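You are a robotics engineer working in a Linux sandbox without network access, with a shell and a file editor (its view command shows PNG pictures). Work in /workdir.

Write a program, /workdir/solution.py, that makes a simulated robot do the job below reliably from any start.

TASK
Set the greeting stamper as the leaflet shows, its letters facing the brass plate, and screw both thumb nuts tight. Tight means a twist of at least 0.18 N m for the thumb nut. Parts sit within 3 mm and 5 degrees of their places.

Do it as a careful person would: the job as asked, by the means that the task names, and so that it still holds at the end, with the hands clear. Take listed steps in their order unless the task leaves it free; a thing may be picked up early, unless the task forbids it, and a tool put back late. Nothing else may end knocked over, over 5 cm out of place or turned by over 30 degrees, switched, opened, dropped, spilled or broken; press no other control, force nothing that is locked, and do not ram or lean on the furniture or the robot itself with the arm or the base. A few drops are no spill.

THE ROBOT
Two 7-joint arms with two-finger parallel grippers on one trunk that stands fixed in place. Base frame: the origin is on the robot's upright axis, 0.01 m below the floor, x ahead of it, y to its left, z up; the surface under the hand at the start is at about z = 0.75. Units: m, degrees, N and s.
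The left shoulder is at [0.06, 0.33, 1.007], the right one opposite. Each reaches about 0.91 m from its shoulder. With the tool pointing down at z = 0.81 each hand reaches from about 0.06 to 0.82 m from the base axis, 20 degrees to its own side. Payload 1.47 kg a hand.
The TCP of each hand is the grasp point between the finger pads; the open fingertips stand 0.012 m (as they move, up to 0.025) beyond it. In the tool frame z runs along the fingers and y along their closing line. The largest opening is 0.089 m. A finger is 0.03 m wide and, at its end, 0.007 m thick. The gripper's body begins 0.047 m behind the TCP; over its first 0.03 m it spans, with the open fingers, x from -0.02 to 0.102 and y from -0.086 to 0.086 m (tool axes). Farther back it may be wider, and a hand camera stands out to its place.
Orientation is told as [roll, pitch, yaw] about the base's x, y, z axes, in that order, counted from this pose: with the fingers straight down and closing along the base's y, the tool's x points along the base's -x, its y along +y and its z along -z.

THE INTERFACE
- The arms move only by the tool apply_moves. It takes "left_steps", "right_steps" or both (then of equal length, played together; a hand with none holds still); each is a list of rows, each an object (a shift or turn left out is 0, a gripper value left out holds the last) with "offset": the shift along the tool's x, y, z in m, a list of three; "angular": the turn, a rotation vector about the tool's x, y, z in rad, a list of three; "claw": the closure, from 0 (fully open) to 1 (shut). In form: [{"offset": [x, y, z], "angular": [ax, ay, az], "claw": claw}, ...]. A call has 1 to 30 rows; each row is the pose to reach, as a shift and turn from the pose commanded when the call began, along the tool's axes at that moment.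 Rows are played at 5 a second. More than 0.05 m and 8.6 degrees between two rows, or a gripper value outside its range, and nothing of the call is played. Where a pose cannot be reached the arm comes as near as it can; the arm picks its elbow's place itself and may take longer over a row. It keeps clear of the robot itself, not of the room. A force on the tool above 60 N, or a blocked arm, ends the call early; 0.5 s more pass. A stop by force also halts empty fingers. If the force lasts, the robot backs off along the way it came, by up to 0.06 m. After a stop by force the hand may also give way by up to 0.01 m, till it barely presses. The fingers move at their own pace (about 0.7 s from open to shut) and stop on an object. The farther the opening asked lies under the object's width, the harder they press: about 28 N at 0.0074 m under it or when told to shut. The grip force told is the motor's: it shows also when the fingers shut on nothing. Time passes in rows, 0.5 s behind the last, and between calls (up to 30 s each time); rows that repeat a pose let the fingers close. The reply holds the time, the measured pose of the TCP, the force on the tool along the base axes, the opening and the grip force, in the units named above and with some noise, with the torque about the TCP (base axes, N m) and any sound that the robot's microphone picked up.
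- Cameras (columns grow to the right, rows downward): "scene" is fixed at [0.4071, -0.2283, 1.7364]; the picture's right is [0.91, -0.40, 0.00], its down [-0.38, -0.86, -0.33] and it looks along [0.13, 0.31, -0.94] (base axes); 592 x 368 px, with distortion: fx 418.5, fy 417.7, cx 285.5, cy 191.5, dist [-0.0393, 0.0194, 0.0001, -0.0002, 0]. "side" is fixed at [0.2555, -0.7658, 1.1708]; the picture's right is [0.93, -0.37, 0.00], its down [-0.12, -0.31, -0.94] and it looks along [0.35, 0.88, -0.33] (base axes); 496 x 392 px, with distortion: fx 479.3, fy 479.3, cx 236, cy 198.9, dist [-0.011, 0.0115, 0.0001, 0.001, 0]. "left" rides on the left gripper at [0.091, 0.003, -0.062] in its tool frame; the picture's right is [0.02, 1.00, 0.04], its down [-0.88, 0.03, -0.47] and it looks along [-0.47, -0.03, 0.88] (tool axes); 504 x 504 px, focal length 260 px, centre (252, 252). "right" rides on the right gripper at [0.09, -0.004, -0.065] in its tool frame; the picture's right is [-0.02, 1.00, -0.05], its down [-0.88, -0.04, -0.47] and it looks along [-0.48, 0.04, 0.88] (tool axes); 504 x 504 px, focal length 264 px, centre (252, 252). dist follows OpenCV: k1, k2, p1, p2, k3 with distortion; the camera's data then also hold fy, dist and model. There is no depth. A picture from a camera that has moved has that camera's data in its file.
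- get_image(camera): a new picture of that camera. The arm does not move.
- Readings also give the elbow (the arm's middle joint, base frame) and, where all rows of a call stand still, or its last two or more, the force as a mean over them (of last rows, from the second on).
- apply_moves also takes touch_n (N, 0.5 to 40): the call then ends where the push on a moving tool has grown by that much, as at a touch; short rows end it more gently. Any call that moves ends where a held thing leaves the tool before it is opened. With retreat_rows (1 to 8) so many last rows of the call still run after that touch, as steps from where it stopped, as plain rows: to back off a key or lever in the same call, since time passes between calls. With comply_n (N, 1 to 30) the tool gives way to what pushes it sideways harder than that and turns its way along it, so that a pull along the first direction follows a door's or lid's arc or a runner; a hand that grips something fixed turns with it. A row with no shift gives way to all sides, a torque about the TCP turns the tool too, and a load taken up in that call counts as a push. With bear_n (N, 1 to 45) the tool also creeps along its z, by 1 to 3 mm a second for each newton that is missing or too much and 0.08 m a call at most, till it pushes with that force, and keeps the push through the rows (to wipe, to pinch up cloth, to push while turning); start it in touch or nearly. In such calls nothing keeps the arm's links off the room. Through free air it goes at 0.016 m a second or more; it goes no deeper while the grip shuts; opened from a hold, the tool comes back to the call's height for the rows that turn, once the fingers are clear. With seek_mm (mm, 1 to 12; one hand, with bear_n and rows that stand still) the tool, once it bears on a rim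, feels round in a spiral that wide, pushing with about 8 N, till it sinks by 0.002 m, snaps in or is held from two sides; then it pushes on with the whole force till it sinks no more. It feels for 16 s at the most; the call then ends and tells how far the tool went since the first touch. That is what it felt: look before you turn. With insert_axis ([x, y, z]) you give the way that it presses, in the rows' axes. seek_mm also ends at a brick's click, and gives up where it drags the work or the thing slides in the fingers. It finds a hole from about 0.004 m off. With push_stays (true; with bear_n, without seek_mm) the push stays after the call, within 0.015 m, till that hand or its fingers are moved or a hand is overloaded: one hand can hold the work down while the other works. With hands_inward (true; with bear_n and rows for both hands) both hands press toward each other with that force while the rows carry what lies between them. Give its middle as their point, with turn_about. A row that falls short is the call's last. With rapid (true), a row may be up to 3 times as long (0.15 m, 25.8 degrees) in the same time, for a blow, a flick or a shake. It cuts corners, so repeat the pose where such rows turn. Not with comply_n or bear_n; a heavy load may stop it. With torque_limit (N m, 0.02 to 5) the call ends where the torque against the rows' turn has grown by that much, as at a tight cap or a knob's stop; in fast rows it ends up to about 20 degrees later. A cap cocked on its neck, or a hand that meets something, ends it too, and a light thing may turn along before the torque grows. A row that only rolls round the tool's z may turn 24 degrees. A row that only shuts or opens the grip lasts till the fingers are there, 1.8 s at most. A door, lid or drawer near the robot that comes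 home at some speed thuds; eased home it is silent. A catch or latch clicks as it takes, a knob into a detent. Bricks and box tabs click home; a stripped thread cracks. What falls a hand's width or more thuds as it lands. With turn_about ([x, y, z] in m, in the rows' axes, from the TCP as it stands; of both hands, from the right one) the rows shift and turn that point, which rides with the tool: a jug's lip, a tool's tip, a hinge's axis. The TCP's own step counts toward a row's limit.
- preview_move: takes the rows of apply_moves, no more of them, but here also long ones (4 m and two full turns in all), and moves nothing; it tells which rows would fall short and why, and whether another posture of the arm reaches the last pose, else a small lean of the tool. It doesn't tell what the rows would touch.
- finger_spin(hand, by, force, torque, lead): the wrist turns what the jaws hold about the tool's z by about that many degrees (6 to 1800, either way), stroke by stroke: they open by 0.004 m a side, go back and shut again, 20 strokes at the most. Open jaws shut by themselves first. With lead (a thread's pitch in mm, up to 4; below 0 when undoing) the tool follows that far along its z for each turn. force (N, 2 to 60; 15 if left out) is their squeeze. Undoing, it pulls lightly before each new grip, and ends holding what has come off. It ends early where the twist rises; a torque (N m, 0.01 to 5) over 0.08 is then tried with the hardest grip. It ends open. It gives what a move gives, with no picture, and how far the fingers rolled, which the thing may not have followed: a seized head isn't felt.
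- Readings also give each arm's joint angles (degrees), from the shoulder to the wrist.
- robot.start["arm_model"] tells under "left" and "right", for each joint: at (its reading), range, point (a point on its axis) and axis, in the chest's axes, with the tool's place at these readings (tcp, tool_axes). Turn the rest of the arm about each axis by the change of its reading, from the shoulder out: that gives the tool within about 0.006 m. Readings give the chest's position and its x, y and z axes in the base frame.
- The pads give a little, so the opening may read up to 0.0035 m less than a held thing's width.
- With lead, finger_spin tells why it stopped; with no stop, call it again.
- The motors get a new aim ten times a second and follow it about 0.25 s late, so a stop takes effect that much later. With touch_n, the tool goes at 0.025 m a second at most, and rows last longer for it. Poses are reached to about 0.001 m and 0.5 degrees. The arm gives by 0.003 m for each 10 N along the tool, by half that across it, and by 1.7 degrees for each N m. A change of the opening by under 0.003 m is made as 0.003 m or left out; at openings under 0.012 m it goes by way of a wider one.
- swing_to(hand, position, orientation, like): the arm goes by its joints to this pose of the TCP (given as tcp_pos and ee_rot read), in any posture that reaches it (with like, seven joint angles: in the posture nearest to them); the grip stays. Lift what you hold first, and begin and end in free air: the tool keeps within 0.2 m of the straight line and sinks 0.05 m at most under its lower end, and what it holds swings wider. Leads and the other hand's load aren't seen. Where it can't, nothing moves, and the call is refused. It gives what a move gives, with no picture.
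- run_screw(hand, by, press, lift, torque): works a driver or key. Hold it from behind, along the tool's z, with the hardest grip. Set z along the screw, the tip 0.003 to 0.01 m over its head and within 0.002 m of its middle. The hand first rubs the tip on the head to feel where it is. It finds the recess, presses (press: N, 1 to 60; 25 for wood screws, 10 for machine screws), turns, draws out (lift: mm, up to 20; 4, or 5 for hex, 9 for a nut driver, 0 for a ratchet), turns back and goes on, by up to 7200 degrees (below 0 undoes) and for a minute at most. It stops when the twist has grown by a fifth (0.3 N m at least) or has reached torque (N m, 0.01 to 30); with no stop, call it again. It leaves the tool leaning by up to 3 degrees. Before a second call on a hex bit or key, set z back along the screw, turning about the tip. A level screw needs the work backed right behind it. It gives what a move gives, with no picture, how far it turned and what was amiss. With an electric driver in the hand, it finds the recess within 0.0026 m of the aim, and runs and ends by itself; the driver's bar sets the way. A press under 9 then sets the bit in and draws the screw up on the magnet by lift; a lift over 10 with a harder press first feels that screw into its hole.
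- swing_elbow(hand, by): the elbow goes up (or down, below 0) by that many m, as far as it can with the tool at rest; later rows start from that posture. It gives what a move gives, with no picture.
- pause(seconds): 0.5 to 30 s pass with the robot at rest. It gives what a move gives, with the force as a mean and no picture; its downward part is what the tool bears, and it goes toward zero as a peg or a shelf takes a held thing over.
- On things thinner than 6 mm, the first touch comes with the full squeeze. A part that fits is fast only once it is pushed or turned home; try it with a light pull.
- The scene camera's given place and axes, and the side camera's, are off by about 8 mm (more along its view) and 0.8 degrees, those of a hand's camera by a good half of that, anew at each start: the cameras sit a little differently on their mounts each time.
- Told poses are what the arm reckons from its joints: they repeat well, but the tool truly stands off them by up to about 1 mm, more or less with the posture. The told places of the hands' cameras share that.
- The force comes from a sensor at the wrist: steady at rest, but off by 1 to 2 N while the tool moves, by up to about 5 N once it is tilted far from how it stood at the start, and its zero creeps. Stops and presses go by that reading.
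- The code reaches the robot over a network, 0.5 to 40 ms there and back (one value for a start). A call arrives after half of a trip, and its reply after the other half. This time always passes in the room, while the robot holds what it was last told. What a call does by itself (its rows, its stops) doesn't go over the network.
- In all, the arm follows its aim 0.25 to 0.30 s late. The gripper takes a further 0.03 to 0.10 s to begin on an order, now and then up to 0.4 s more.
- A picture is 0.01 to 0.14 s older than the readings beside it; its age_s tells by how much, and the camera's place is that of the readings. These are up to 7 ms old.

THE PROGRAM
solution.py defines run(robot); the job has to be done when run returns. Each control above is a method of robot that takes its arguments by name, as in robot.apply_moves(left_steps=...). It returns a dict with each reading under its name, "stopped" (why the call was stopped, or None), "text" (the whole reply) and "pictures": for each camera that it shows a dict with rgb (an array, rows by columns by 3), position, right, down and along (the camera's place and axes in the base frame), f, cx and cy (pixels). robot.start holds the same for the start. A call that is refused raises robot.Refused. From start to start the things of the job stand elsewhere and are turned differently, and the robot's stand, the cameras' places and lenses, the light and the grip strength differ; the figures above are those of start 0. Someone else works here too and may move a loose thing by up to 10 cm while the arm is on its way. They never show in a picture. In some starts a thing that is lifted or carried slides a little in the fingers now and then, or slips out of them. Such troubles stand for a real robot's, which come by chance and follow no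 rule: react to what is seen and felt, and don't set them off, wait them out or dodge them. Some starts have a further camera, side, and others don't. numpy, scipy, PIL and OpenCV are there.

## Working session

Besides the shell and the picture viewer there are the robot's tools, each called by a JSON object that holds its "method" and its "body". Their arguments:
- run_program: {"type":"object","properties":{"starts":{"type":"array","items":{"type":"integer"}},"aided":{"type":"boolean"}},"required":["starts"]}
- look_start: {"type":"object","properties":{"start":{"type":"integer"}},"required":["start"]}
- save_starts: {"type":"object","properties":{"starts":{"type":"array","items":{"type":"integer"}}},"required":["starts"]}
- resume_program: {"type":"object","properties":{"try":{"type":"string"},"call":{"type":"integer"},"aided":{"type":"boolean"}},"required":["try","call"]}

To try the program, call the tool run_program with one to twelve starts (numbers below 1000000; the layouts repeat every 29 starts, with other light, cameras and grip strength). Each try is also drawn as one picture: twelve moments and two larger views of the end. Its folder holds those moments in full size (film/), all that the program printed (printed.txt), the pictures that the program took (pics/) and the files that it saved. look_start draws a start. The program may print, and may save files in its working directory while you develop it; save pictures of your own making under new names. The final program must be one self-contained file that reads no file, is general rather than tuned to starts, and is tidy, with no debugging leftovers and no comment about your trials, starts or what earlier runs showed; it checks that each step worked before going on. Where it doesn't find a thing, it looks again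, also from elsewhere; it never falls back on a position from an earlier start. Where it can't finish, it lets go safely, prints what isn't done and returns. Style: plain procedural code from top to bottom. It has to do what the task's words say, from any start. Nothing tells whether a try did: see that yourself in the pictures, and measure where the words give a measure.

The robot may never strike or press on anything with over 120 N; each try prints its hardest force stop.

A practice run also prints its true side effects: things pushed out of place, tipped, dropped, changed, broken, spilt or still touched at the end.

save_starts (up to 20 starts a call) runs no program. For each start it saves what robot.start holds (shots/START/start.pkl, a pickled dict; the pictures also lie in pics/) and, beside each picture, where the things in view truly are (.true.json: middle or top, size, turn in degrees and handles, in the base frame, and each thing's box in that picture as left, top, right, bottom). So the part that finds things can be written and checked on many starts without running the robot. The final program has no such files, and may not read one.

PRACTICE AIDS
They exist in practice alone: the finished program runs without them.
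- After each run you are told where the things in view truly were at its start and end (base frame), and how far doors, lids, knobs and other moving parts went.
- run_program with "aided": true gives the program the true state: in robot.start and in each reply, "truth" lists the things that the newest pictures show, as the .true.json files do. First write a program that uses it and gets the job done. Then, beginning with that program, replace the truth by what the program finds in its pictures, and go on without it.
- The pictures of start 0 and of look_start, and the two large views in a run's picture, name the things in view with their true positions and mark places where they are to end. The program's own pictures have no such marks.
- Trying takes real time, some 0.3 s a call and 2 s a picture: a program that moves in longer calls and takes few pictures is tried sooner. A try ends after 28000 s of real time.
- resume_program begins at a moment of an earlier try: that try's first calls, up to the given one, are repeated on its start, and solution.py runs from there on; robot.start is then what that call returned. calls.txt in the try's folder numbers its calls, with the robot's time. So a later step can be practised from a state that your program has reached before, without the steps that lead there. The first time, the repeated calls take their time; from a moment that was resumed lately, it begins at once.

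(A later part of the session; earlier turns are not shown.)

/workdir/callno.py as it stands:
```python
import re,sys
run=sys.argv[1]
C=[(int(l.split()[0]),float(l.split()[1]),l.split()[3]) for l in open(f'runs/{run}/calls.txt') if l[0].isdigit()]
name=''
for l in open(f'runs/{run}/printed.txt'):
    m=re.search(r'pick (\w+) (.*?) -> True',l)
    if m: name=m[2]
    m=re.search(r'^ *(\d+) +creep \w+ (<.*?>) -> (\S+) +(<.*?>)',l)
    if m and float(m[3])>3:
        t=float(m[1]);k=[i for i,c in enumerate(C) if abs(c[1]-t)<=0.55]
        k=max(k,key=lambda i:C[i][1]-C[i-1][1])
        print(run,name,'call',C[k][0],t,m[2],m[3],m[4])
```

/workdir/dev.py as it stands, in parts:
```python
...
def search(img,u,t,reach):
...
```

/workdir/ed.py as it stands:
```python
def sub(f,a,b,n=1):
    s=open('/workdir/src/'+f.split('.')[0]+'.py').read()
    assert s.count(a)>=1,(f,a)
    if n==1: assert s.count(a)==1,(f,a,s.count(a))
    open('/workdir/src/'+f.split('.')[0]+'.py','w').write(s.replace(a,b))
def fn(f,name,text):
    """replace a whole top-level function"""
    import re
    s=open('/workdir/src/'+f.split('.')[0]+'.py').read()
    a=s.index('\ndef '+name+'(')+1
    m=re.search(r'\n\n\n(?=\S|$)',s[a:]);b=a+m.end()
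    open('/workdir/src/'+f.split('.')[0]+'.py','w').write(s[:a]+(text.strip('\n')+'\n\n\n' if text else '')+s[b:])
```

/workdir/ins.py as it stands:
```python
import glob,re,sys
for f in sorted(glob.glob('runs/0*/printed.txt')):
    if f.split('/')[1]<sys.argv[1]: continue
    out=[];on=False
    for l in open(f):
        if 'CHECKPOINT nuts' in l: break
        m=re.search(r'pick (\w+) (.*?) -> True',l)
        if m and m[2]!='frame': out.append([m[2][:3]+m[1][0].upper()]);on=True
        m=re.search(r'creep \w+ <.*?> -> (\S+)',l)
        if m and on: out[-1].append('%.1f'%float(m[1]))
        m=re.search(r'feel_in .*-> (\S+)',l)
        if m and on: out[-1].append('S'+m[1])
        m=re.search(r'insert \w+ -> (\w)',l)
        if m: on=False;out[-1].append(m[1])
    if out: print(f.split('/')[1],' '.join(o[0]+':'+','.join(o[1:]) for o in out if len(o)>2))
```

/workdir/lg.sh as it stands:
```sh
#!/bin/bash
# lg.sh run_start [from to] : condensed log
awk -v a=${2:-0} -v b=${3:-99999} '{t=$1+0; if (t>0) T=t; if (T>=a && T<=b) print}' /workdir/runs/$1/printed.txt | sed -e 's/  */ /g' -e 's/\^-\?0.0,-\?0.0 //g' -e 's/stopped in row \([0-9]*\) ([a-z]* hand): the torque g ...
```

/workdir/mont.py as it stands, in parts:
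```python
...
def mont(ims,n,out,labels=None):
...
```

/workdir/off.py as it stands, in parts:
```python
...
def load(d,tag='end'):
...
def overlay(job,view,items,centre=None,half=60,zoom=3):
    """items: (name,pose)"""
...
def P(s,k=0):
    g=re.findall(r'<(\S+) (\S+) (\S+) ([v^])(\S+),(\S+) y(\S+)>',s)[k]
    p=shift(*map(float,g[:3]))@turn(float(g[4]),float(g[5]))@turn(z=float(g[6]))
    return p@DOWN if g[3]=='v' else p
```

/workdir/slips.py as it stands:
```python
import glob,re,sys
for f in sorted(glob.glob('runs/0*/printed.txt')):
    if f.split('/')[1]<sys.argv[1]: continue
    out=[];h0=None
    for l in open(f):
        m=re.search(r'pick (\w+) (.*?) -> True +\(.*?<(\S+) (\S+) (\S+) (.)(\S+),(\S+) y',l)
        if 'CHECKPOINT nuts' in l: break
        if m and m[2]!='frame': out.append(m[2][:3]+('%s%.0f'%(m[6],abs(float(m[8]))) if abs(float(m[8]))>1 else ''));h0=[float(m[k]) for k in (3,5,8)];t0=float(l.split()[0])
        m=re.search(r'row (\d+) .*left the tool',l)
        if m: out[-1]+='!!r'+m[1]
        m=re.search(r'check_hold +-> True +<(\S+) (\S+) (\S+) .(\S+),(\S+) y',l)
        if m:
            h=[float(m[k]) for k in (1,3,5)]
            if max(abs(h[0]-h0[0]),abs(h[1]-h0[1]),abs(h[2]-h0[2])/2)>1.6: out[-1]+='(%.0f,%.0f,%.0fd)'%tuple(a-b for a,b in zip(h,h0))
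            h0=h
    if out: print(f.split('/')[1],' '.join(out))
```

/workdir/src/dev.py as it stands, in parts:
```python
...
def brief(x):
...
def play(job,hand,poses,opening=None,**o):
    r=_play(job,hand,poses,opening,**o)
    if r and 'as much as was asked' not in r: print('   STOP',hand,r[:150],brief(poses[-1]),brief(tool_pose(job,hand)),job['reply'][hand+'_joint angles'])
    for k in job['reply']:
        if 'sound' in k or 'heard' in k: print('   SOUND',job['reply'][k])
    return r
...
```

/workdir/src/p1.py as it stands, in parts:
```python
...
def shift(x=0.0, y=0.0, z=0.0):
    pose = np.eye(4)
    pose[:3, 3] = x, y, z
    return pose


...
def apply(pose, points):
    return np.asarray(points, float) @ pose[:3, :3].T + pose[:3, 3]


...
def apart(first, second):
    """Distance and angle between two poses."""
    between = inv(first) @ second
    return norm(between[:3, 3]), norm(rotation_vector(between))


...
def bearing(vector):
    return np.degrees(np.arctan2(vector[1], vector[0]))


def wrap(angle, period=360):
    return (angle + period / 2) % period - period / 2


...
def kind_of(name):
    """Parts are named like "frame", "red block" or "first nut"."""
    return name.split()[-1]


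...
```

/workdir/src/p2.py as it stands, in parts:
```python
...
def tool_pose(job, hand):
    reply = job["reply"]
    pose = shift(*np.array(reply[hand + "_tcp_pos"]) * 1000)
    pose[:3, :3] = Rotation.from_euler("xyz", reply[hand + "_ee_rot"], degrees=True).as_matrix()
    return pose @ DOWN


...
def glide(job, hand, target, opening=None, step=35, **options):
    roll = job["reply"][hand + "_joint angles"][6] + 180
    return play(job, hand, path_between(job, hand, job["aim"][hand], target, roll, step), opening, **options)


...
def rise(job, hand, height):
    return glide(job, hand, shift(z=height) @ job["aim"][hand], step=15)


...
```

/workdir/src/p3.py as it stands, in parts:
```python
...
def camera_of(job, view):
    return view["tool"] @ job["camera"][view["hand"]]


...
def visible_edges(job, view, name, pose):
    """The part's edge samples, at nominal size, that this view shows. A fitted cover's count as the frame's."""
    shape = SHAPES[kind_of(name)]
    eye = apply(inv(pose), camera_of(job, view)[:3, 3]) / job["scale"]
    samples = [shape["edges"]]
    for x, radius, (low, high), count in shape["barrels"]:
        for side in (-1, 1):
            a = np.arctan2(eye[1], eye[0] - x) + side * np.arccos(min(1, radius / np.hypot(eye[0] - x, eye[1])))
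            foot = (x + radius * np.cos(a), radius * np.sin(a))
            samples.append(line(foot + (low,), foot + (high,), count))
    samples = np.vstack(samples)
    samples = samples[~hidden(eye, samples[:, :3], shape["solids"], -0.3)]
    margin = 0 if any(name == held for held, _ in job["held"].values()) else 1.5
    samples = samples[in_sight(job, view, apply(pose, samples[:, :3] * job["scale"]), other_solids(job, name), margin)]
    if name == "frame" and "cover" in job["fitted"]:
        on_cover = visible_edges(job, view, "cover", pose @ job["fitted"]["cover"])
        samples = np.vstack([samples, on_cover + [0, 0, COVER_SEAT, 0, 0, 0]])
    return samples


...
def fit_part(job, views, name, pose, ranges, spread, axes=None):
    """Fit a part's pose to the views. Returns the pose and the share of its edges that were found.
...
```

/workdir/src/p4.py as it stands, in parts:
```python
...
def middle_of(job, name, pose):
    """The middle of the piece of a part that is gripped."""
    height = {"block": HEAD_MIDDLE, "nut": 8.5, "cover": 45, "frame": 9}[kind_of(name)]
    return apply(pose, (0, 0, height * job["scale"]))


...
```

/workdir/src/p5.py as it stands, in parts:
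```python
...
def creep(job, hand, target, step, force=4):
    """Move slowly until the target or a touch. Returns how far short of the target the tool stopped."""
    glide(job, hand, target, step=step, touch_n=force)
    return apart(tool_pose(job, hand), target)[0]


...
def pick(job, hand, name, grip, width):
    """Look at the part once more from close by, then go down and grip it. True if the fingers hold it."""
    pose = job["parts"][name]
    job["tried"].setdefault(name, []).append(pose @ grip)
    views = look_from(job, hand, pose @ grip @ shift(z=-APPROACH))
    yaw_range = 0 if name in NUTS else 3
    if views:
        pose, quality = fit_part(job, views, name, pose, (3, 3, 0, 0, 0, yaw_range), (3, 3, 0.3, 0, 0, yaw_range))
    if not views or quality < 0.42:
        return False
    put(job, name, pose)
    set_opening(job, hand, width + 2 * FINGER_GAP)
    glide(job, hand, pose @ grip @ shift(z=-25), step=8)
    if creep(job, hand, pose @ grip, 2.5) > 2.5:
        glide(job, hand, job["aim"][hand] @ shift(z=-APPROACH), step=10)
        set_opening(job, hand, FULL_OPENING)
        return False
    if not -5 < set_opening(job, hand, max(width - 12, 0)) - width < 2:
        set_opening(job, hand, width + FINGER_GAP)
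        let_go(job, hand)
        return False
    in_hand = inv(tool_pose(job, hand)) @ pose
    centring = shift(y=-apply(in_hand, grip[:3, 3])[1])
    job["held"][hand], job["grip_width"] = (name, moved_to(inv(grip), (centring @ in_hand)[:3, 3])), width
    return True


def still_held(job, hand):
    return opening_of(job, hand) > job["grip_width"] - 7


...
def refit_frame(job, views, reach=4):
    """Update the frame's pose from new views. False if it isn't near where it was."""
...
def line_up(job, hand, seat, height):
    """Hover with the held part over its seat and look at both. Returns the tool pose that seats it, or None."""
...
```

{"method": "resume_program", "body": {"try": "029_start1", "call": 306, "aided": true}}

```text
start 1: the program ran to its end; ended at 526 s after 6 calls; force stops 0; side effects: gs e is still touched; picture: runs/034_start1/film.png
truly, at the start (base frame, m): stamper frame middle [0.664, 0.001, 0.777], turned -84.0 degrees; red type block middle [0.585, -0.204, 0.767], turned -136.0 degrees; purple type block middle [0.571, 0.253, 0.767], turned 103.0 degrees; green type block middle [0.742, 0.311, 0.767], turned -160.0 degrees; orange type block middle [0.635, -0.293, 0.767], turned 172.0 degrees; blue type block middle [0.486, 0.154, 0.761], turned -80.0 degrees; stamper cover middle [0.767, 0.069, 0.78], turned 102.0 degrees; thumb nut middle [0.822, -0.127, 0.758], turned 142.0 degrees; thumb nut middle [0.662, -0.195, 0.758], turned -100.0 degrees; stamper parts board middle [0.702, 0.027, 0.749], turned -86.0 degrees
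truly, at the end (base frame, m): stamper frame middle [0.667, 0.002, 0.777], turned -84.0 degrees; red type block middle [0.662, 0.051, 0.769], turned -84.0 degrees; purple type block middle [0.664, 0.027, 0.769], turned -84.0 degrees; green type block middle [0.667, 0.003, 0.769], turned -84.0 degrees; orange type block middle [0.669, -0.022, 0.769], turned -84.0 degrees; blue type block middle [0.672, -0.047, 0.769], turned -84.0 degrees; stamper cover middle [0.767, 0.069, 0.78], turned 102.0 degrees; thumb nut middle [0.822, -0.127, 0.758], turned 142.0 degrees; thumb nut middle [0.735, -0.223, 0.758], turned -101.0 degrees; stamper parts board middle [0.702, 0.028, 0.749], turned -86.0 degrees; stamper leaflet middle [0.961, 0.079, 0.878], turned -86.0 degrees; painted t-shirt middle [0.617, 0.594, 0.778], its own corners (two of the hem, then the upper outer ends) [[0.696, 0.604, 0.747], [0.625, 0.59, 0.747], [0.561, 0.688, 0.747], [0.677, 0.521, 0.747]], the middle of its top edge [0.532, 0.61, 0.751], 20% lying open; carousel parts board middle [0.542, 0.016, 0.394], turned 94.0 degrees; carousel base middle [0.504, 0.013, 0.411], turned 94.0 degrees; carousel vane middle [0.49, -0.185, 0.422], turned 94.0 degrees; vane holder middle [0.57, -0.238, 0.414], turned 94.0 degrees
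513.4 [0.6711, -0.0493, 0.8119] [0.2, -0.1, -84.3] [-0.4, 0.1, 0.4] 0.0288 | stopped: None | 
      [('tamper frame', [0.666, 0.002, 0.777], -84.0, 0), ('e type block', [0.671, -0.043, 0.785], -84.0, 0)]
524.4 [0.672, -0.0528, 0.795] [0.1, 0.0, -84.2] [-0.3, -0.2, 0.8] 0.0288 | stopped: stopped in row 3 (right hand): it sank and bears again, or is held from two sides; the commanded pose is now the measured one | the right tool went since the first touch: [0.0007, -0.0035, -0.0167] / stopped in row 3 (right hand): it sank and bears again, or is held from two sides; the commanded pose is now the measured one
      [('tamper frame', [0.667, 0.002, 0.777], -84.0, 0), ('e type block', [0.672, -0.047, 0.769], -84.0, 0)]
525.9 [0.6722, -0.0527, 0.795] [0.2, 0.0, -84.2] [-0.2, 0.0, 0.3] 0.0288 | stopped: None | 
      [('tamper frame', [0.667, 0.002, 0.777], -84.0, 0), ('e type block', [0.672, -0.047, 0.769], -84.0, 0)]
```

```bash
cd /workdir; python slips.py 022
```

```text
022_start0 red red purv52 purv30 pur gre gre gre ora blu covv10 fir fir sec sec
022_start12 red purv60 purv15 pur grev8 gre bluv15 blu ora ora covv20 sec
022_start26 red(0,1,8d) red(-1,4,2d) pur pur gre(-2,1,-2d)
022_start3 red(5,6,15d) red purv8 gre gre ora ora ora blu covv20 fir!!r11 fir secv10 sec
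023_start1 red pur gre ora blu covv10 secv20 sec fir
023_start12 red purv68 purv30 pur grev15 bluv15 blu ora ora covv20 sec fir fir
023_start15 red^90!!r12 redv30 red ora!!r18 orav30 ora gre blu pur covv10(-10,8,-10d) cov fir
023_start22 red ora gre bluv30 blu purv8 covv20 fir fir secv10 secv10 sec
023_start26 red pur pur gre bluv30 blu ora ora ora cov cov secv20 sec firv20!!r15
023_start27 red red blu gre ora pur pur covv30 firv20 fir!!r2 fir!!r11 fir sec sec
024_start12 fir
025_start12 fir
026_start26 fir^60 firv68 fir
027_start15 fir^60 fir^60!!r8 fir^60 firv68 fir sec
029_start1 red pur(2,-1,2d) gre ora blu blu covv10 secv20 sec fir
029_start15 red^90 redv45 redv30!!r26 red!!r4 red(-6,4,-5d)(9,0,14d) ora!!r10 orav52 orav30 ora(2,-0,8d) ora gre!!r4 gre^98 grev38!!r9 grev30!!r14
```

```bash
cd /workdir && cat > t20.py <<'E'
from off import *
def holds(run):
    out=[];last=None
    for l in open(f'runs/{run}/printed.txt'):
        if 'CHECKPOINT nuts' in l: break
        m=re.search(r'pick (\w+) (.*?) -> True',l)
        if m and m[2]!='frame': out.append((m[1],m[2],P(l),[]))
        if 'check_hold' in l and 'True' in l: last=P(l);continue
        m=re.search(r'fit_part \(view(\d+)\) frame',l)
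        if m and last is not None: out[-1][3].append((int(m[1]),last))
        if 'cover' not in l and 'nut' not in l: last=None
    return out
if __name__=='__main__':
  ims=[];lab=[]
  for run,names in (('022_start3',['red block']),('023_start15',['cover','purple block']),('029_start15',['orange block']),('029_start1',['purple block','green block']),('023_start26',['orange block']),('022_start26',['green block'])):
    job,V=load('runs/'+run);job['parts']={};job['fitted']={}
    for hand,name,h0,seq in holds(run):
        if name in names and seq and max(apart(h0,h)[1] for _,h in seq)>1.5:
            k=[i for i,(_,h) in enumerate(seq) if apart(h0,h)[1]>1.5][0]
            for n,h in seq[max(k-1,0):][:2]:
                job['held']={hand:(name,h0)};v=V[n]
                ims.append(overlay(job,v,[(name,v['tool']@h0),(name,v['tool']@h)],None,70,2.8));lab.append(f'{run} {n}')
  mont(ims,4,'v/a.png',lab)
E
python t20.py
```

```text
(no output)
```

View /workdir/v/a.png

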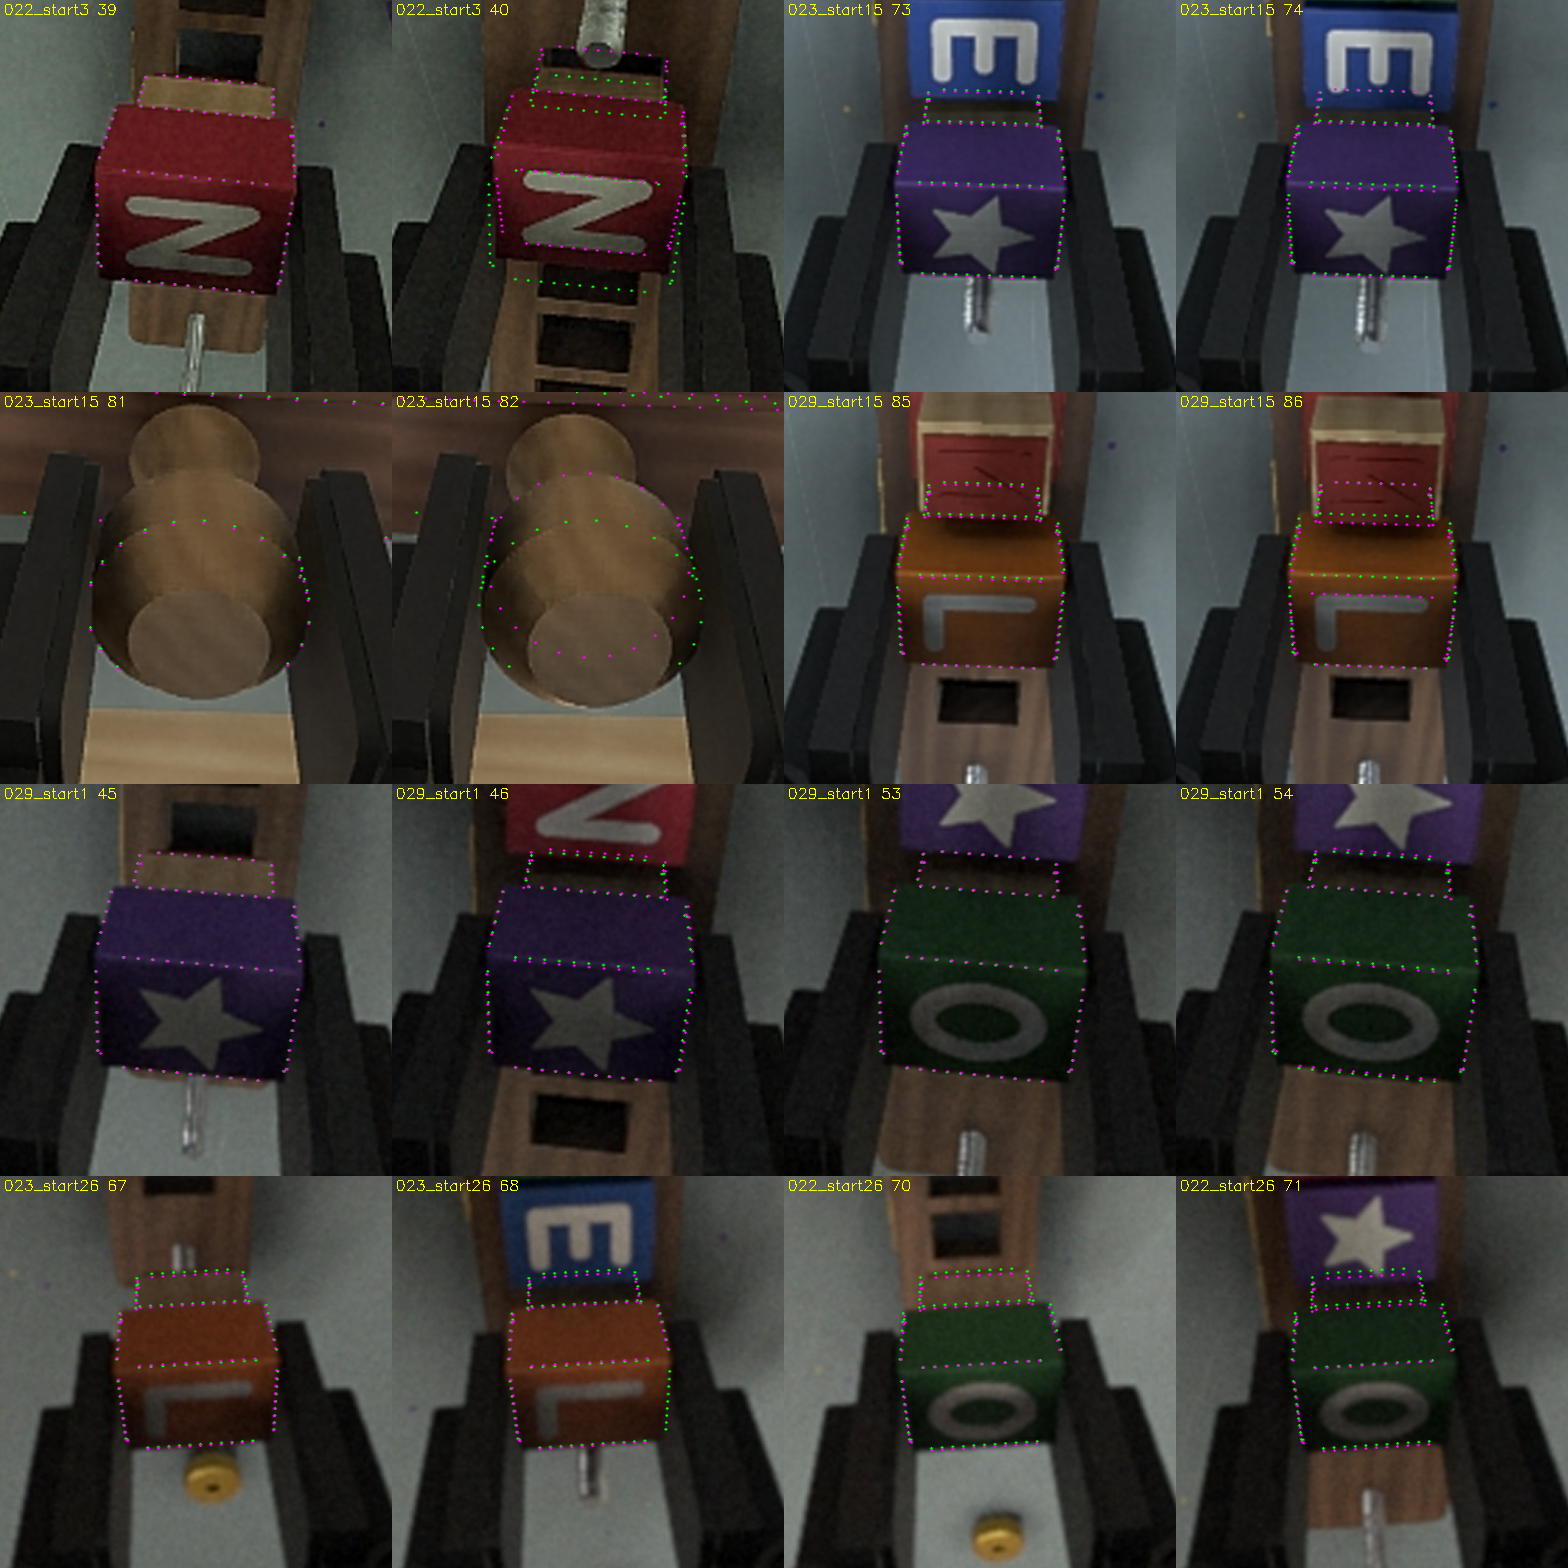

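```bash
cd /workdir && W=150 ./lg.sh 023_start26 735 865; W=150 ./lg.sh 023_start15 695 740
```

```text
 737 creep left <669.2 94.7 781.9 v0.1,0.0 y-54.4> -> 1.71 <669.4 94.9 783.6 v0.0,0.1 y-54.3>[-0.5, 1.1, 3.1]
 737 insert left -> True 
 752 fit_part (view85) frame -> (<638.5 137.2 740.8 y-54.1> 0.67) 
 752 fit_part (view85) orange block -> (<665.2 100.3 742.5 ^0.3,-0.5 y-54.3> 0.83) 
 752 is_seated orange block <45.4 0.0 1.2 y0.0> -> True 
 752 fit_in orange block -> True [6s] 
CHECKPOINT cover 752.5
 752 is_seated cover <0.0 0.0 30.1 y0.0> -> False 
 752 choose_grip cover -> (left <0.0 0.0 57.7 v-0.0,0.0 y90.0> 28.40) 
 759 fit_part (view86) cover -> (<768.5 361.7 740.8 y94.1> 0.82) 
 764 creep left <768.5 361.7 798.5 v0.0,-0.0 y-175.9> -> 0.40 <768.8 361.5 798.3 v-0.0,0.0 y-176.0>[0.7, 0.4, -0.1]
 766 pick left cover -> True (cover <-0.3 -0.0 57.8 v-0.0,0.0 y90.0>) w28.4
 772 fit_part (view87) cover -> (<638.7 137.5 811.2 ^0.0,-0.2 y123.8> 0.25) 
 772 fit_part (view87) cover -> (<640.0 137.9 811.6 ^-5.0,5.8 y129.4> 0.31) 
 772 check_hold -> False <-0.3 -0.0 57.8 v-0.0,0.0 y90.0> w28.1
 772 insert left -> False 
 781 creep left <604.8 267.8 806.8 v-0.0,0.0 y90.0> -> 0.58 <605.0 268.2 806.4 v0.1,-0.1 y89.9>[0.6, 0.2, -0.4]
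 784 creep left <604.8 267.8 795.8 v-0.0,0.0 y90.0> -> 1.61 <604.9 267.9 797.4 v0.1,-0.2 y89.9>[0.2, 0.2, 0.4]
 790 set_aside left -> None 
 792 fit_part (view88) cover -> (<605.0 267.8 740.9 ^0.1,-0.2 y5.9> 0.94) 
 798 fit_part (view88 view89) cover -> (<605.2 268.0 740.5 ^0.1,-0.2 y5.9> 0.86) 
 798 examine cover <605.1 268.4 739.6 ^0.1,-0.2 y-0.1> -> True <605.2 268.0 740.5 ^0.1,-0.2 y5.9>
 798 locate cover -> True 
 798 is_seated cover <0.0 0.0 30.1 y0.0> -> False 
 798 choose_grip cover -> (left <0.0 0.0 57.7 v-0.0,0.0 y90.0> 28.40) 
 803 fit_part (view90) cover -> (<605.4 268.1 740.6 ^0.1,-0.2 y5.8> 0.95) 
 808 creep left <605.2 268.0 798.3 v0.1,-0.2 y95.8> -> 0.34 <605.3 267.9 798.6 v0.3,-0.4 y95.6>[0.8, 0.6, -0.1]
 810 pick left cover -> True (cover <0.1 0.2 57.9 v-0.0,0.0 y90.0>) w28.4
 817 fit_part (view91) cover -> (<638.8 137.5 811.5 ^-0.2,0.1 y125.9> 0.86) 
 817 fit_part (view91) cover -> (<639.1 137.6 811.8 ^0.2,-0.7 y126.0> 0.86) 
 817 check_hold -> True <-0.3 0.2 57.9 v-0.0,0.0 y89.8> w28.4
 817 fit_part (view91) frame -> (<641.1 138.6 741.4 y-52.7> 0.53) 
 821 fit_part (view92) cover -> (<641.1 138.8 793.7 ^-0.1,0.0 y127.2> 0.80) 
 821 fit_part (view92) cover -> (<641.5 139.0 794.0 ^0.3,-0.7 y127.3> 0.79) 
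 821 check_hold -> True <-0.2 0.2 57.9 v-0.0,0.1 y89.8> w28.4
 821 fit_part (view92) frame -> (<640.9 138.7 741.5 y-52.7> 0.55) 
 826 creep left <641.1 139.0 827.9 v-0.0,0.1 y-142.9> -> 18.11 <641.9 138.5 846.0 v-0.2,-0.2 y-142.8>[0.2, 0.5, 1.0]
 830 fit_part (view93) cover -> (<640.2 140.0 792.9 ^0.0,-0.2 y127.3> 0.80) 
 830 fit_part (view93) cover -> (<640.5 140.1 793.2 ^0.2,-0.6 y127.4> 0.80) 
 830 check_hold -> True <-0.2 0.2 57.9 v-0.0,0.1 y89.8> w28.4
 830 fit_part (view93) frame -> (<641.1 138.9 741.5 y-52.5> 0.54) 
 835 creep left <641.2 139.3 827.9 v-0.1,0.1 y-142.7> -> 18.11 <642.1 138.6 846.0 v-0.2,0.1 y-142.7>[0.8, 0.3, 0.7]
 838 fit_part (view94) cover -> (<640.4 139.5 793.6 ^-0.1,0.0 y127.5> 0.84) 
 838 fit_part (view94) cover -> (<640.7 139.6 793.9 ^0.0,-0.3 y127.5> 0.84) 
 838 check_hold -> True <-0.2 0.2 57.8 v-0.1,0.2 y89.8> w28.4
 838 fit_part (view94) frame -> (<640.8 138.3 741.5 y-53.0> 0.55) 
 843 creep left <641.7 139.3 827.9 v-0.0,0.2 y-143.2> -> 17.71 <642.2 139.3 845.6 v-0.4,-0.3 y-143.1>[0.6, 0.6, 0.2]
 846 fit_part (view95) cover -> (<640.4 138.7 793.9 ^0.1,0.2 y127.1> 0.84) 
 846 fit_part (view95) cover -> (<640.7 138.8 794.2 ^0.4,-0.3 y127.1> 0.82) 
 846 check_hold -> True <-0.2 0.2 57.8 v-0.1,0.2 y89.8> w28.4
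 846 fit_part (view95) frame -> (<640.6 138.1 741.5 y-53.1> 0.58) 
 853 creep left <640.0 137.9 827.9 v-0.1,0.2 y-143.4> -> 0.98 <640.0 137.8 828.9 v0.2,0.3 y-143.4>[0.5, 0.0, 1.7]
 853 insert left -> True [5s] 
 865 fit_part (view96) frame -> (<639.0 137.4 741.3 y-53.3> 0.77) 
 865 fit_part (view96) cover -> (<639.1 137.2 771.1 ^-0.2,0.1 y126.8> 0.89) 
 865 is_seated cover <0.0 0.0 30.1 y0.0> -> True 
 865 fit_in cover -> True [7s] 
CHECKPOINT second 865.2
 865 is_seated second nut <-73.8 0.0 45.1 y0.0> -> False 
 865 choose_grip second nut -> (right <1.9 1.1 30.8 v10.0,-17.3 y-150.0> 24.61) 
 700 fit_part (view78) cover -> (<728.1 58.1 738.0 y104.3> 0.88) 
 705 creep left <725.5 57.5 795.7 v2.5,-9.7 y-165.7> -> 0.14 <725.4 57.5 795.6 v2.3,-9.8 y-166.0>[-0.1, 0.5, 0.3]
 707 pick left cover -> True (cover <-7.3 -0.1 57.0 v-0.0,-10.0 y90.0>) w28.3
 713 fit_part (view79) cover -> (<594.6 -113.3 806.7 ^0.3,-0.1 y84.7> 0.92) 
 713 fit_part (view79) cover -> (<594.5 -113.3 806.6 ^0.3,0.1 y84.7> 0.93) 
 713 check_hold -> True <-7.4 -0.1 57.0 v0.0,-10.0 y89.6> w28.3
 713 fit_part (view79) frame -> (<596.1 -113.8 738.0 y-95.5> 0.87) 
 717 fit_part (view80) cover -> (<595.8 -113.2 790.6 ^0.3,-0.1 y84.2> 0.87) 
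 717 fit_part (view80) cover -> (<595.7 -113.2 790.5 ^0.3,-0.0 y84.2> 0.89) 
 717 check_hold -> True <-7.4 -0.1 57.0 v0.0,-10.0 y89.6> w28.3
 717 fit_part (view80) frame -> (<601.0 -114.2 737.9 y-95.2> 0.46) 
 724 creep left <598.4 -114.0 824.2 v-1.0,-10.0 y174.4> -> 18.57 <598.6 -114.5 842.8 v-1.0,-10.2 y174.3>[0.0, 0.2, 0.7]
 727 fit_part (view81) cover -> (<600.8 -114.2 790.1 ^0.0,-0.3 y84.6> 0.85) 
 727 fit_part (view81) cover -> (<600.7 -114.2 790.1 ^0.1,0.3 y84.6> 0.88) 
 727 check_hold -> True <-7.8 -0.1 57.0 v-0.0,-10.1 y89.7> w28.3
 727 fit_part (view81) frame -> (<600.5 -114.0 737.7 y-96.7> 0.55) 
 734 creep left <598.2 -113.8 824.1 v-1.2,-10.0 y173.0> -> 10.75 <597.4 -117.3 834.2 v-1.1,-10.8 y172.7>[0.0, 0.0, -0.2]
 738 fit_part (view82) cover -> (<600.9 -113.7 790.6 ^0.4,-0.7 y82.8> 0.32) 
 738 fit_part (view82) cover -> (<592.5 -112.9 781.2 ^1.3,9.4 y84.5> 0.59) 
 738 check_hold -> True <-18.3 0.1 64.7 v-0.3,-20.3 y88.3> w29.1
 738 fit_part (view82) frame -> (<602.1 -113.5 737.8 y-95.0> 0.36) 
```

```bash
cd /workdir && cp -r src src_bak4 && python - <<'E'
from ed import *
sub('p3','''    """The part's edge samples, at nominal size, that this view shows. A fitted cover's count as the frame's."""
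    shape = SHAPES[kind_of(name)]
''','''    """The part's edge samples, at nominal size, that this view shows. Fitted parts' count as the frame's."""
    shape, job = SHAPES[kind_of(name)], dict(job, parts=dict(job["parts"]))
    put(job, name, pose)
''')
sub('p3','''    if name == "frame" and "cover" in job["fitted"]:
        on_cover = visible_edges(job, view, "cover", pose @ job["fitted"]["cover"])
        samples = np.vstack([samples, on_cover + [0, 0, COVER_SEAT, 0, 0, 0]])
''','''    for other, seat in job["fitted"].items():
        if name == "frame" and kind_of(other) != "nut":
            riding = visible_edges(job, view, other, pose @ seat)
            samples = np.vstack([samples, riding + np.r_[seat[:3, 3] / job["scale"], 0, 0, 0]])
''')
E
cat > t19.py <<'E'
from off import *
ims=[];lab=[]
for run,hand,h,ns in (('023_start26','left','<-0.3 0.2 57.9 v-0.0,0.0 y89.8>',(91,92)),('023_start15','left','<-7.4 -0.1 57.0 v0.0,-10.0 y89.6>',(79,80))):
  job,V=load('runs/'+run,'cover')
  job['held'][hand]=('cover',P(h));print(brief(job['parts']['frame']))
  for n in ns:
    job['parts']['cover']=V[n]['tool']@P(h)
    cam=camera_of(job,V[n])
    p,q=fit_part(job,[V[n]],'frame',job['parts']['frame'],(4,4,0,0,0,2.8),(10,10,1,0,0,10));print(n,brief(p),q,len(visible_edges(job,V[n],'frame',p)))
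    ims.append(overlay(job,V[n],[('frame',p),('cover',job['parts']['cover'])],apply(cam,(0,0,100)),220,1.8)[130:560])
mont(ims,2,'v/a.png')
E
python t19.py
```

```text
<638.5 137.2 740.8 ^-0.0,0.0 y-54.1>
91 <639.6 137.7 741.4 ^-0.0,-0.0 y-54.3> 0.8243243243243243 392
92 <639.4 137.9 741.3 ^-0.0,-0.0 y-54.1> 0.6929460580912863 246
<595.5 -113.6 737.8 ^-0.0,0.0 y-95.7>
79 <596.2 -113.7 738.0 ^-0.0,0.0 y-95.5> 0.8614232209737828 279
80 <596.4 -113.6 738.0 ^-0.0,0.0 y-95.7> 0.91 211
```

View /workdir/v/a.png

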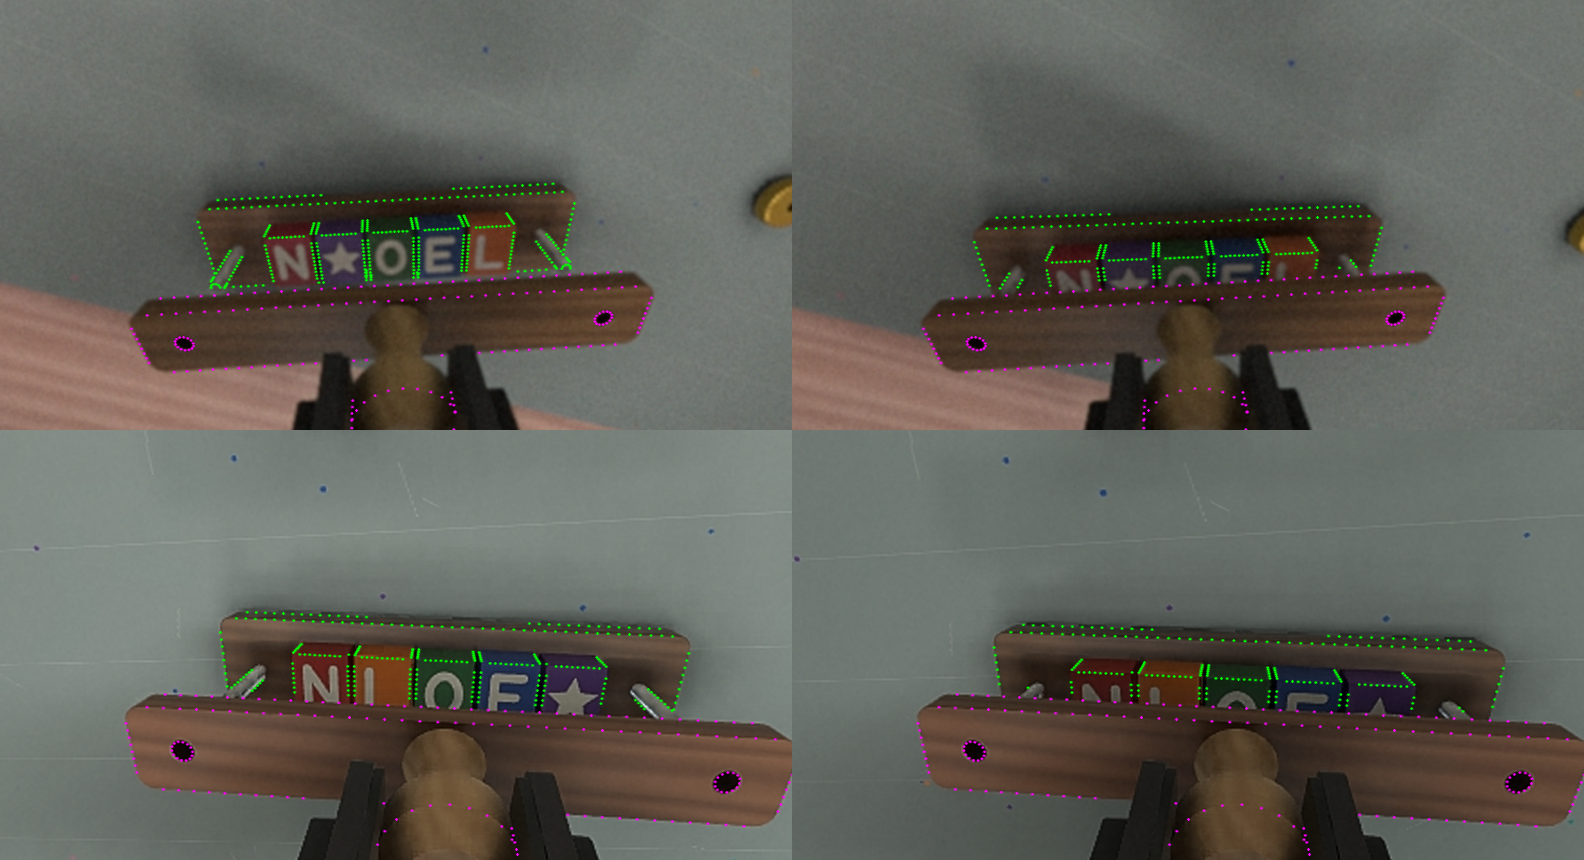

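```bash
cd /workdir && python - <<'E'
from ed import *
fn('p5','check_hold','''
def check_hold(job, hand, view):
    """Measure how the part sits in the fingers; the cover swivels on its knob. False if it has slid or is gone."""
    name, in_hand = job["held"][hand]
    expected, axes = view["tool"] @ in_hand, view["tool"] @ shift(*middle_of(job, name, in_hand))
    if name == "cover":
        expected, _ = fit_part(job, [view], name, expected, (0, 0, 0, 0, 0, 15), (0, 0, 0, 0, 0, 15), expected)
    spread = np.array([0.5, 0.1, 0.1, 0.2, 0.2, 1 if name == "cover" else 0.3])
    pose, quality = fit_part(job, [view], name, expected, (0,) * 6, spread, axes)
    slid, slid_quality = fit_part(job, [view], name, expected, (0, 0, 12, 0, 0, 0), spread + [0, 0, 12, 0, 0, 0], axes)
    has_slid = slid_quality > max(quality, 0.45) and apart(expected, slid)[0] > 2
    if has_slid or quality > 0.45:
        job["parts"][name] = slid if has_slid else pose
        job["held"][hand] = name, inv(view["tool"]) @ job["parts"][name]
    return quality > 0.45 and not has_slid and still_held(job, hand)
''')
fn('p5','insert','''
def insert(job, hand, seat, depth):
    """Lower the held part this deep into its seat, feeling for it where it lands on the rim. True if it is home."""
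    high = job["board_top"] + 70 - apply(job["parts"]["frame"], seat[:3, 3])[2]
    if line_up(job, hand, seat, max(high, depth + 20)) is None:
        return False
    for _ in range(4):
        tool = line_up(job, hand, seat, depth + 5)
        if tool is None:
            return False
        glide(job, hand, shift(z=depth + 3) @ tool, step=1)
        creep(job, hand, shift(z=-1.5) @ tool, min(depth / 4, 1.2), force=10)
        if tool_pose(job, hand)[2, 3] > tool[2, 3] + 3 and still_held(job, hand):
            play(job, hand, [job["aim"][hand]] * 3, bear_n=8, seek_mm=3, insert_axis=(-tool[2, :3]).tolist())
        if tool_pose(job, hand)[2, 3] < tool[2, 3] + 3 and still_held(job, hand):
            return True
        rise(job, hand, tool[2, 3] + depth + 5 - job["aim"][hand][2, 3])
    return False
''')
E
cat > t21.py <<'E'
from off import *
def seqs(run):
    out=[];tag=None;fr=None;on=False
    for l in open(f'runs/{run}/printed.txt'):
        if 'CHECKPOINT nuts' in l: break
        if 'CHECKPOINT' in l: tag=l.split()[1]
        m=re.search(r'pick (\w+) (.*?) -> True',l)
        if m and m[2]!='frame': out.append(dict(tag=tag,hand=m[1],name=m[2],h=P(l),frame=fr,ev=[]));on=True
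        m=re.search(r'fit_part \(view(\d+)\) frame',l)
        if m:
            fr=P(l)
            if on: out[-1]['ev'].append(int(m[1]))
        m=re.search(r'creep \w+ <.*?> -> (\S+)',l)
        if m and on: out[-1]['ev'].append((P(l),float(m[1]),P(l,1)))
        if ' insert ' in l: on=False
    return [o for o in out if o['ev']]
for run in sys.argv[1:]:
  for o in seqs(run):
    job,V=load('runs/'+run,o['tag']);hand,name=o['hand'],o['name']
    end=pickle.load(open(f'runs/{run}/end.pkl','rb'))
    if name not in end['fitted']: continue
    seat=end['fitted'][name]
    if o['frame'] is not None: put(job,'frame',o['frame'])
    job['held']={hand:(name,o['h'])};job['grip_width']=0;s=''
    for e in o['ev'][:5]:
        if isinstance(e,int):
            ok=check_hold(job,hand,V[e]);ok2=refit_frame(job,[V[e]]);s+=' %d%s%s'%(e,'' if ok else 'H!','' if ok2 else 'F!')
        else:
            p=inv(job['parts']['frame']@seat)@e[2]@job['held'][hand][1]
            s+=' [%.0f: %.1f %.1f %.1f°]'%(e[1],p[0,3],p[1,3],wrap(bearing(p[:3,0]),180) if 'nut' not in name else 0)
    print(run[4:],name[:3],hand[0],s,flush=True)
E
python t21.py 029_start1 023_start27 023_start26 023_start15 022_start3 023_start22 2>&1 | cut -c1-150
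```

```text
start1 red r  41 42 [1: -0.1 0.4 0.0°]
start1 pur l  45 46 [17: 2.0 0.2 0.3°] 47 [17: 2.5 0.3 0.3°]
start1 gre l  51 52 [12: 0.0 0.1 -0.3°] 53 [13: -0.1 -0.1 0.2°]
start1 ora r  57 58 [12: 0.4 0.2 -0.1°] 59 [17: -2.9 1.8 0.1°]
start1 blu r  64 65 [18: -4.0 0.3 -0.3°] 66 [18: -3.6 0.4 -0.1°]
start1 blu r  74 75 [11: 0.2 -0.5 -0.3°] 76 [11: -0.3 -0.2 -0.1°]
start1 cov l  83 84 [1: 0.4 0.5 0.2°]
start1 sec l  90 91 [1: 0.1 -0.6 0.0°]
start1 fir r  94 95 [1: 0.8 -0.5 0.0°]
start27 red l  42 43 [12: 0.3 0.3 -0.2°] 44 [12: 0.7 0.1 -0.2°]
start27 red l  52 53 [1: -0.4 0.1 -0.3°]
start27 blu l  56 57 [1: 0.2 0.3 -0.1°]
start27 gre l  60 61 [12: -0.1 0.1 -0.0°] 62 [12: -0.1 -0.1 -0.2°]
start27 ora l  66 67 [12: -0.4 0.2 -0.2°] 68 [2: 0.4 0.2 -0.1°]
start27 pur l  71 72 [12: -0.1 0.3 0.1°] 73 [16: -2.1 0.5 0.1°]
start27 pur l  81 82 [14: -1.6 0.4 -0.3°] 83 [1: -0.7 -0.2 -0.1°]
start27 cov l  86 87 [2: 0.1 -0.8 0.8°]
start27 fir l  105 106 [2: 0.2 0.2 0.0°]
start27 sec r  112 113 [1: 0.3 0.6 0.0°]
start26 red l  40 41 [1: 0.4 0.4 0.2°]
start26 pur l  47 48 [2: 0.3 0.3 0.2°]
start26 gre l  51 52 [1: 0.3 0.2 -0.1°]
start26 blu l  63 64 [1: 0.1 -0.1 -0.3°]
start26 ora l  67 68 [16: -3.6 -0.1 -0.2°] 69 [16: -2.1 0.3 0.2°]
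start26 ora l  77
start26 ora l  82 83 [12: 0.7 0.5 0.0°] 84 [2: 0.7 0.2 -0.1°]
start26 cov l  91 92 [18: 1.4 2.2 1.5°] 93 [18: 1.3 2.2 1.6°]
start26 sec l  101 102 [1: 0.1 0.2 0.0°]
start15 red r  48 49 [2: -0.4 0.7 -0.1°]
start15 ora r  60 61 [2: 0.7 0.1 0.2°]
start15 gre l  64 65 [2: 0.4 -0.4 0.1°]
start15 blu r  68 69 [2: -0.1 0.0 0.1°]
start15 pur r  72 73 [17: -2.8 0.5 0.3°] 74 [18: -2.2 0.7 -0.2°]
start15 cov l  79 80 [19: 0.5 5.1 0.3°] 81 [11: 3.3 4.4 -1.3°]
start15 cov r  92 93 [2: 0.6 0.4 0.0°]
start3 red l  39 40H! [10: 3.1 -0.3 -0.1°] 41 [11: 4.5 -0.5 -0.2°]
start3 red l  49 50 [1: -0.1 -0.2 -0.2°]
start3 pur l  53 54 [11: -0.1 -0.4 0.3°] 55 [15: 0.9 -0.9 0.2°]
start3 gre l  64 65 [1: 0.1 0.3 -0.1°]
start3 ora l  71 72
start3 ora l  76 77 [1: 0.2 -0.1 -0.1°]
start3 blu l  80 81 [1: 0.2 -0.1 -0.0°]
start3 cov r  84 85 [1: 0.6 -0.1 0.0°]
start3 fir r  94 95 [2: -0.3 -0.3 0.0°]
start3 sec l  101 102 [2: -0.1 -0.3 0.0°]
start22 red l  37 38 [1: 0.4 -0.1 0.0°]
start22 ora l  41 42 [1: 0.3 -0.3 0.1°]
start22 gre l  45 46 [1: -0.2 0.1 0.2°]
start22 blu l  53 54 [1: -0.6 -0.0 0.0°]
start22 pur l  57 58 [2: -0.4 -0.1 -0.0°]
start22 cov l  61 62 [2: -0.1 -1.6 -0.1°]
start22 fir l  68 69 [3: -0.4 -0.6 0.0°]
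start22 sec l  78 79 80 81 [3: 0.0 0.4 0.0°]
```

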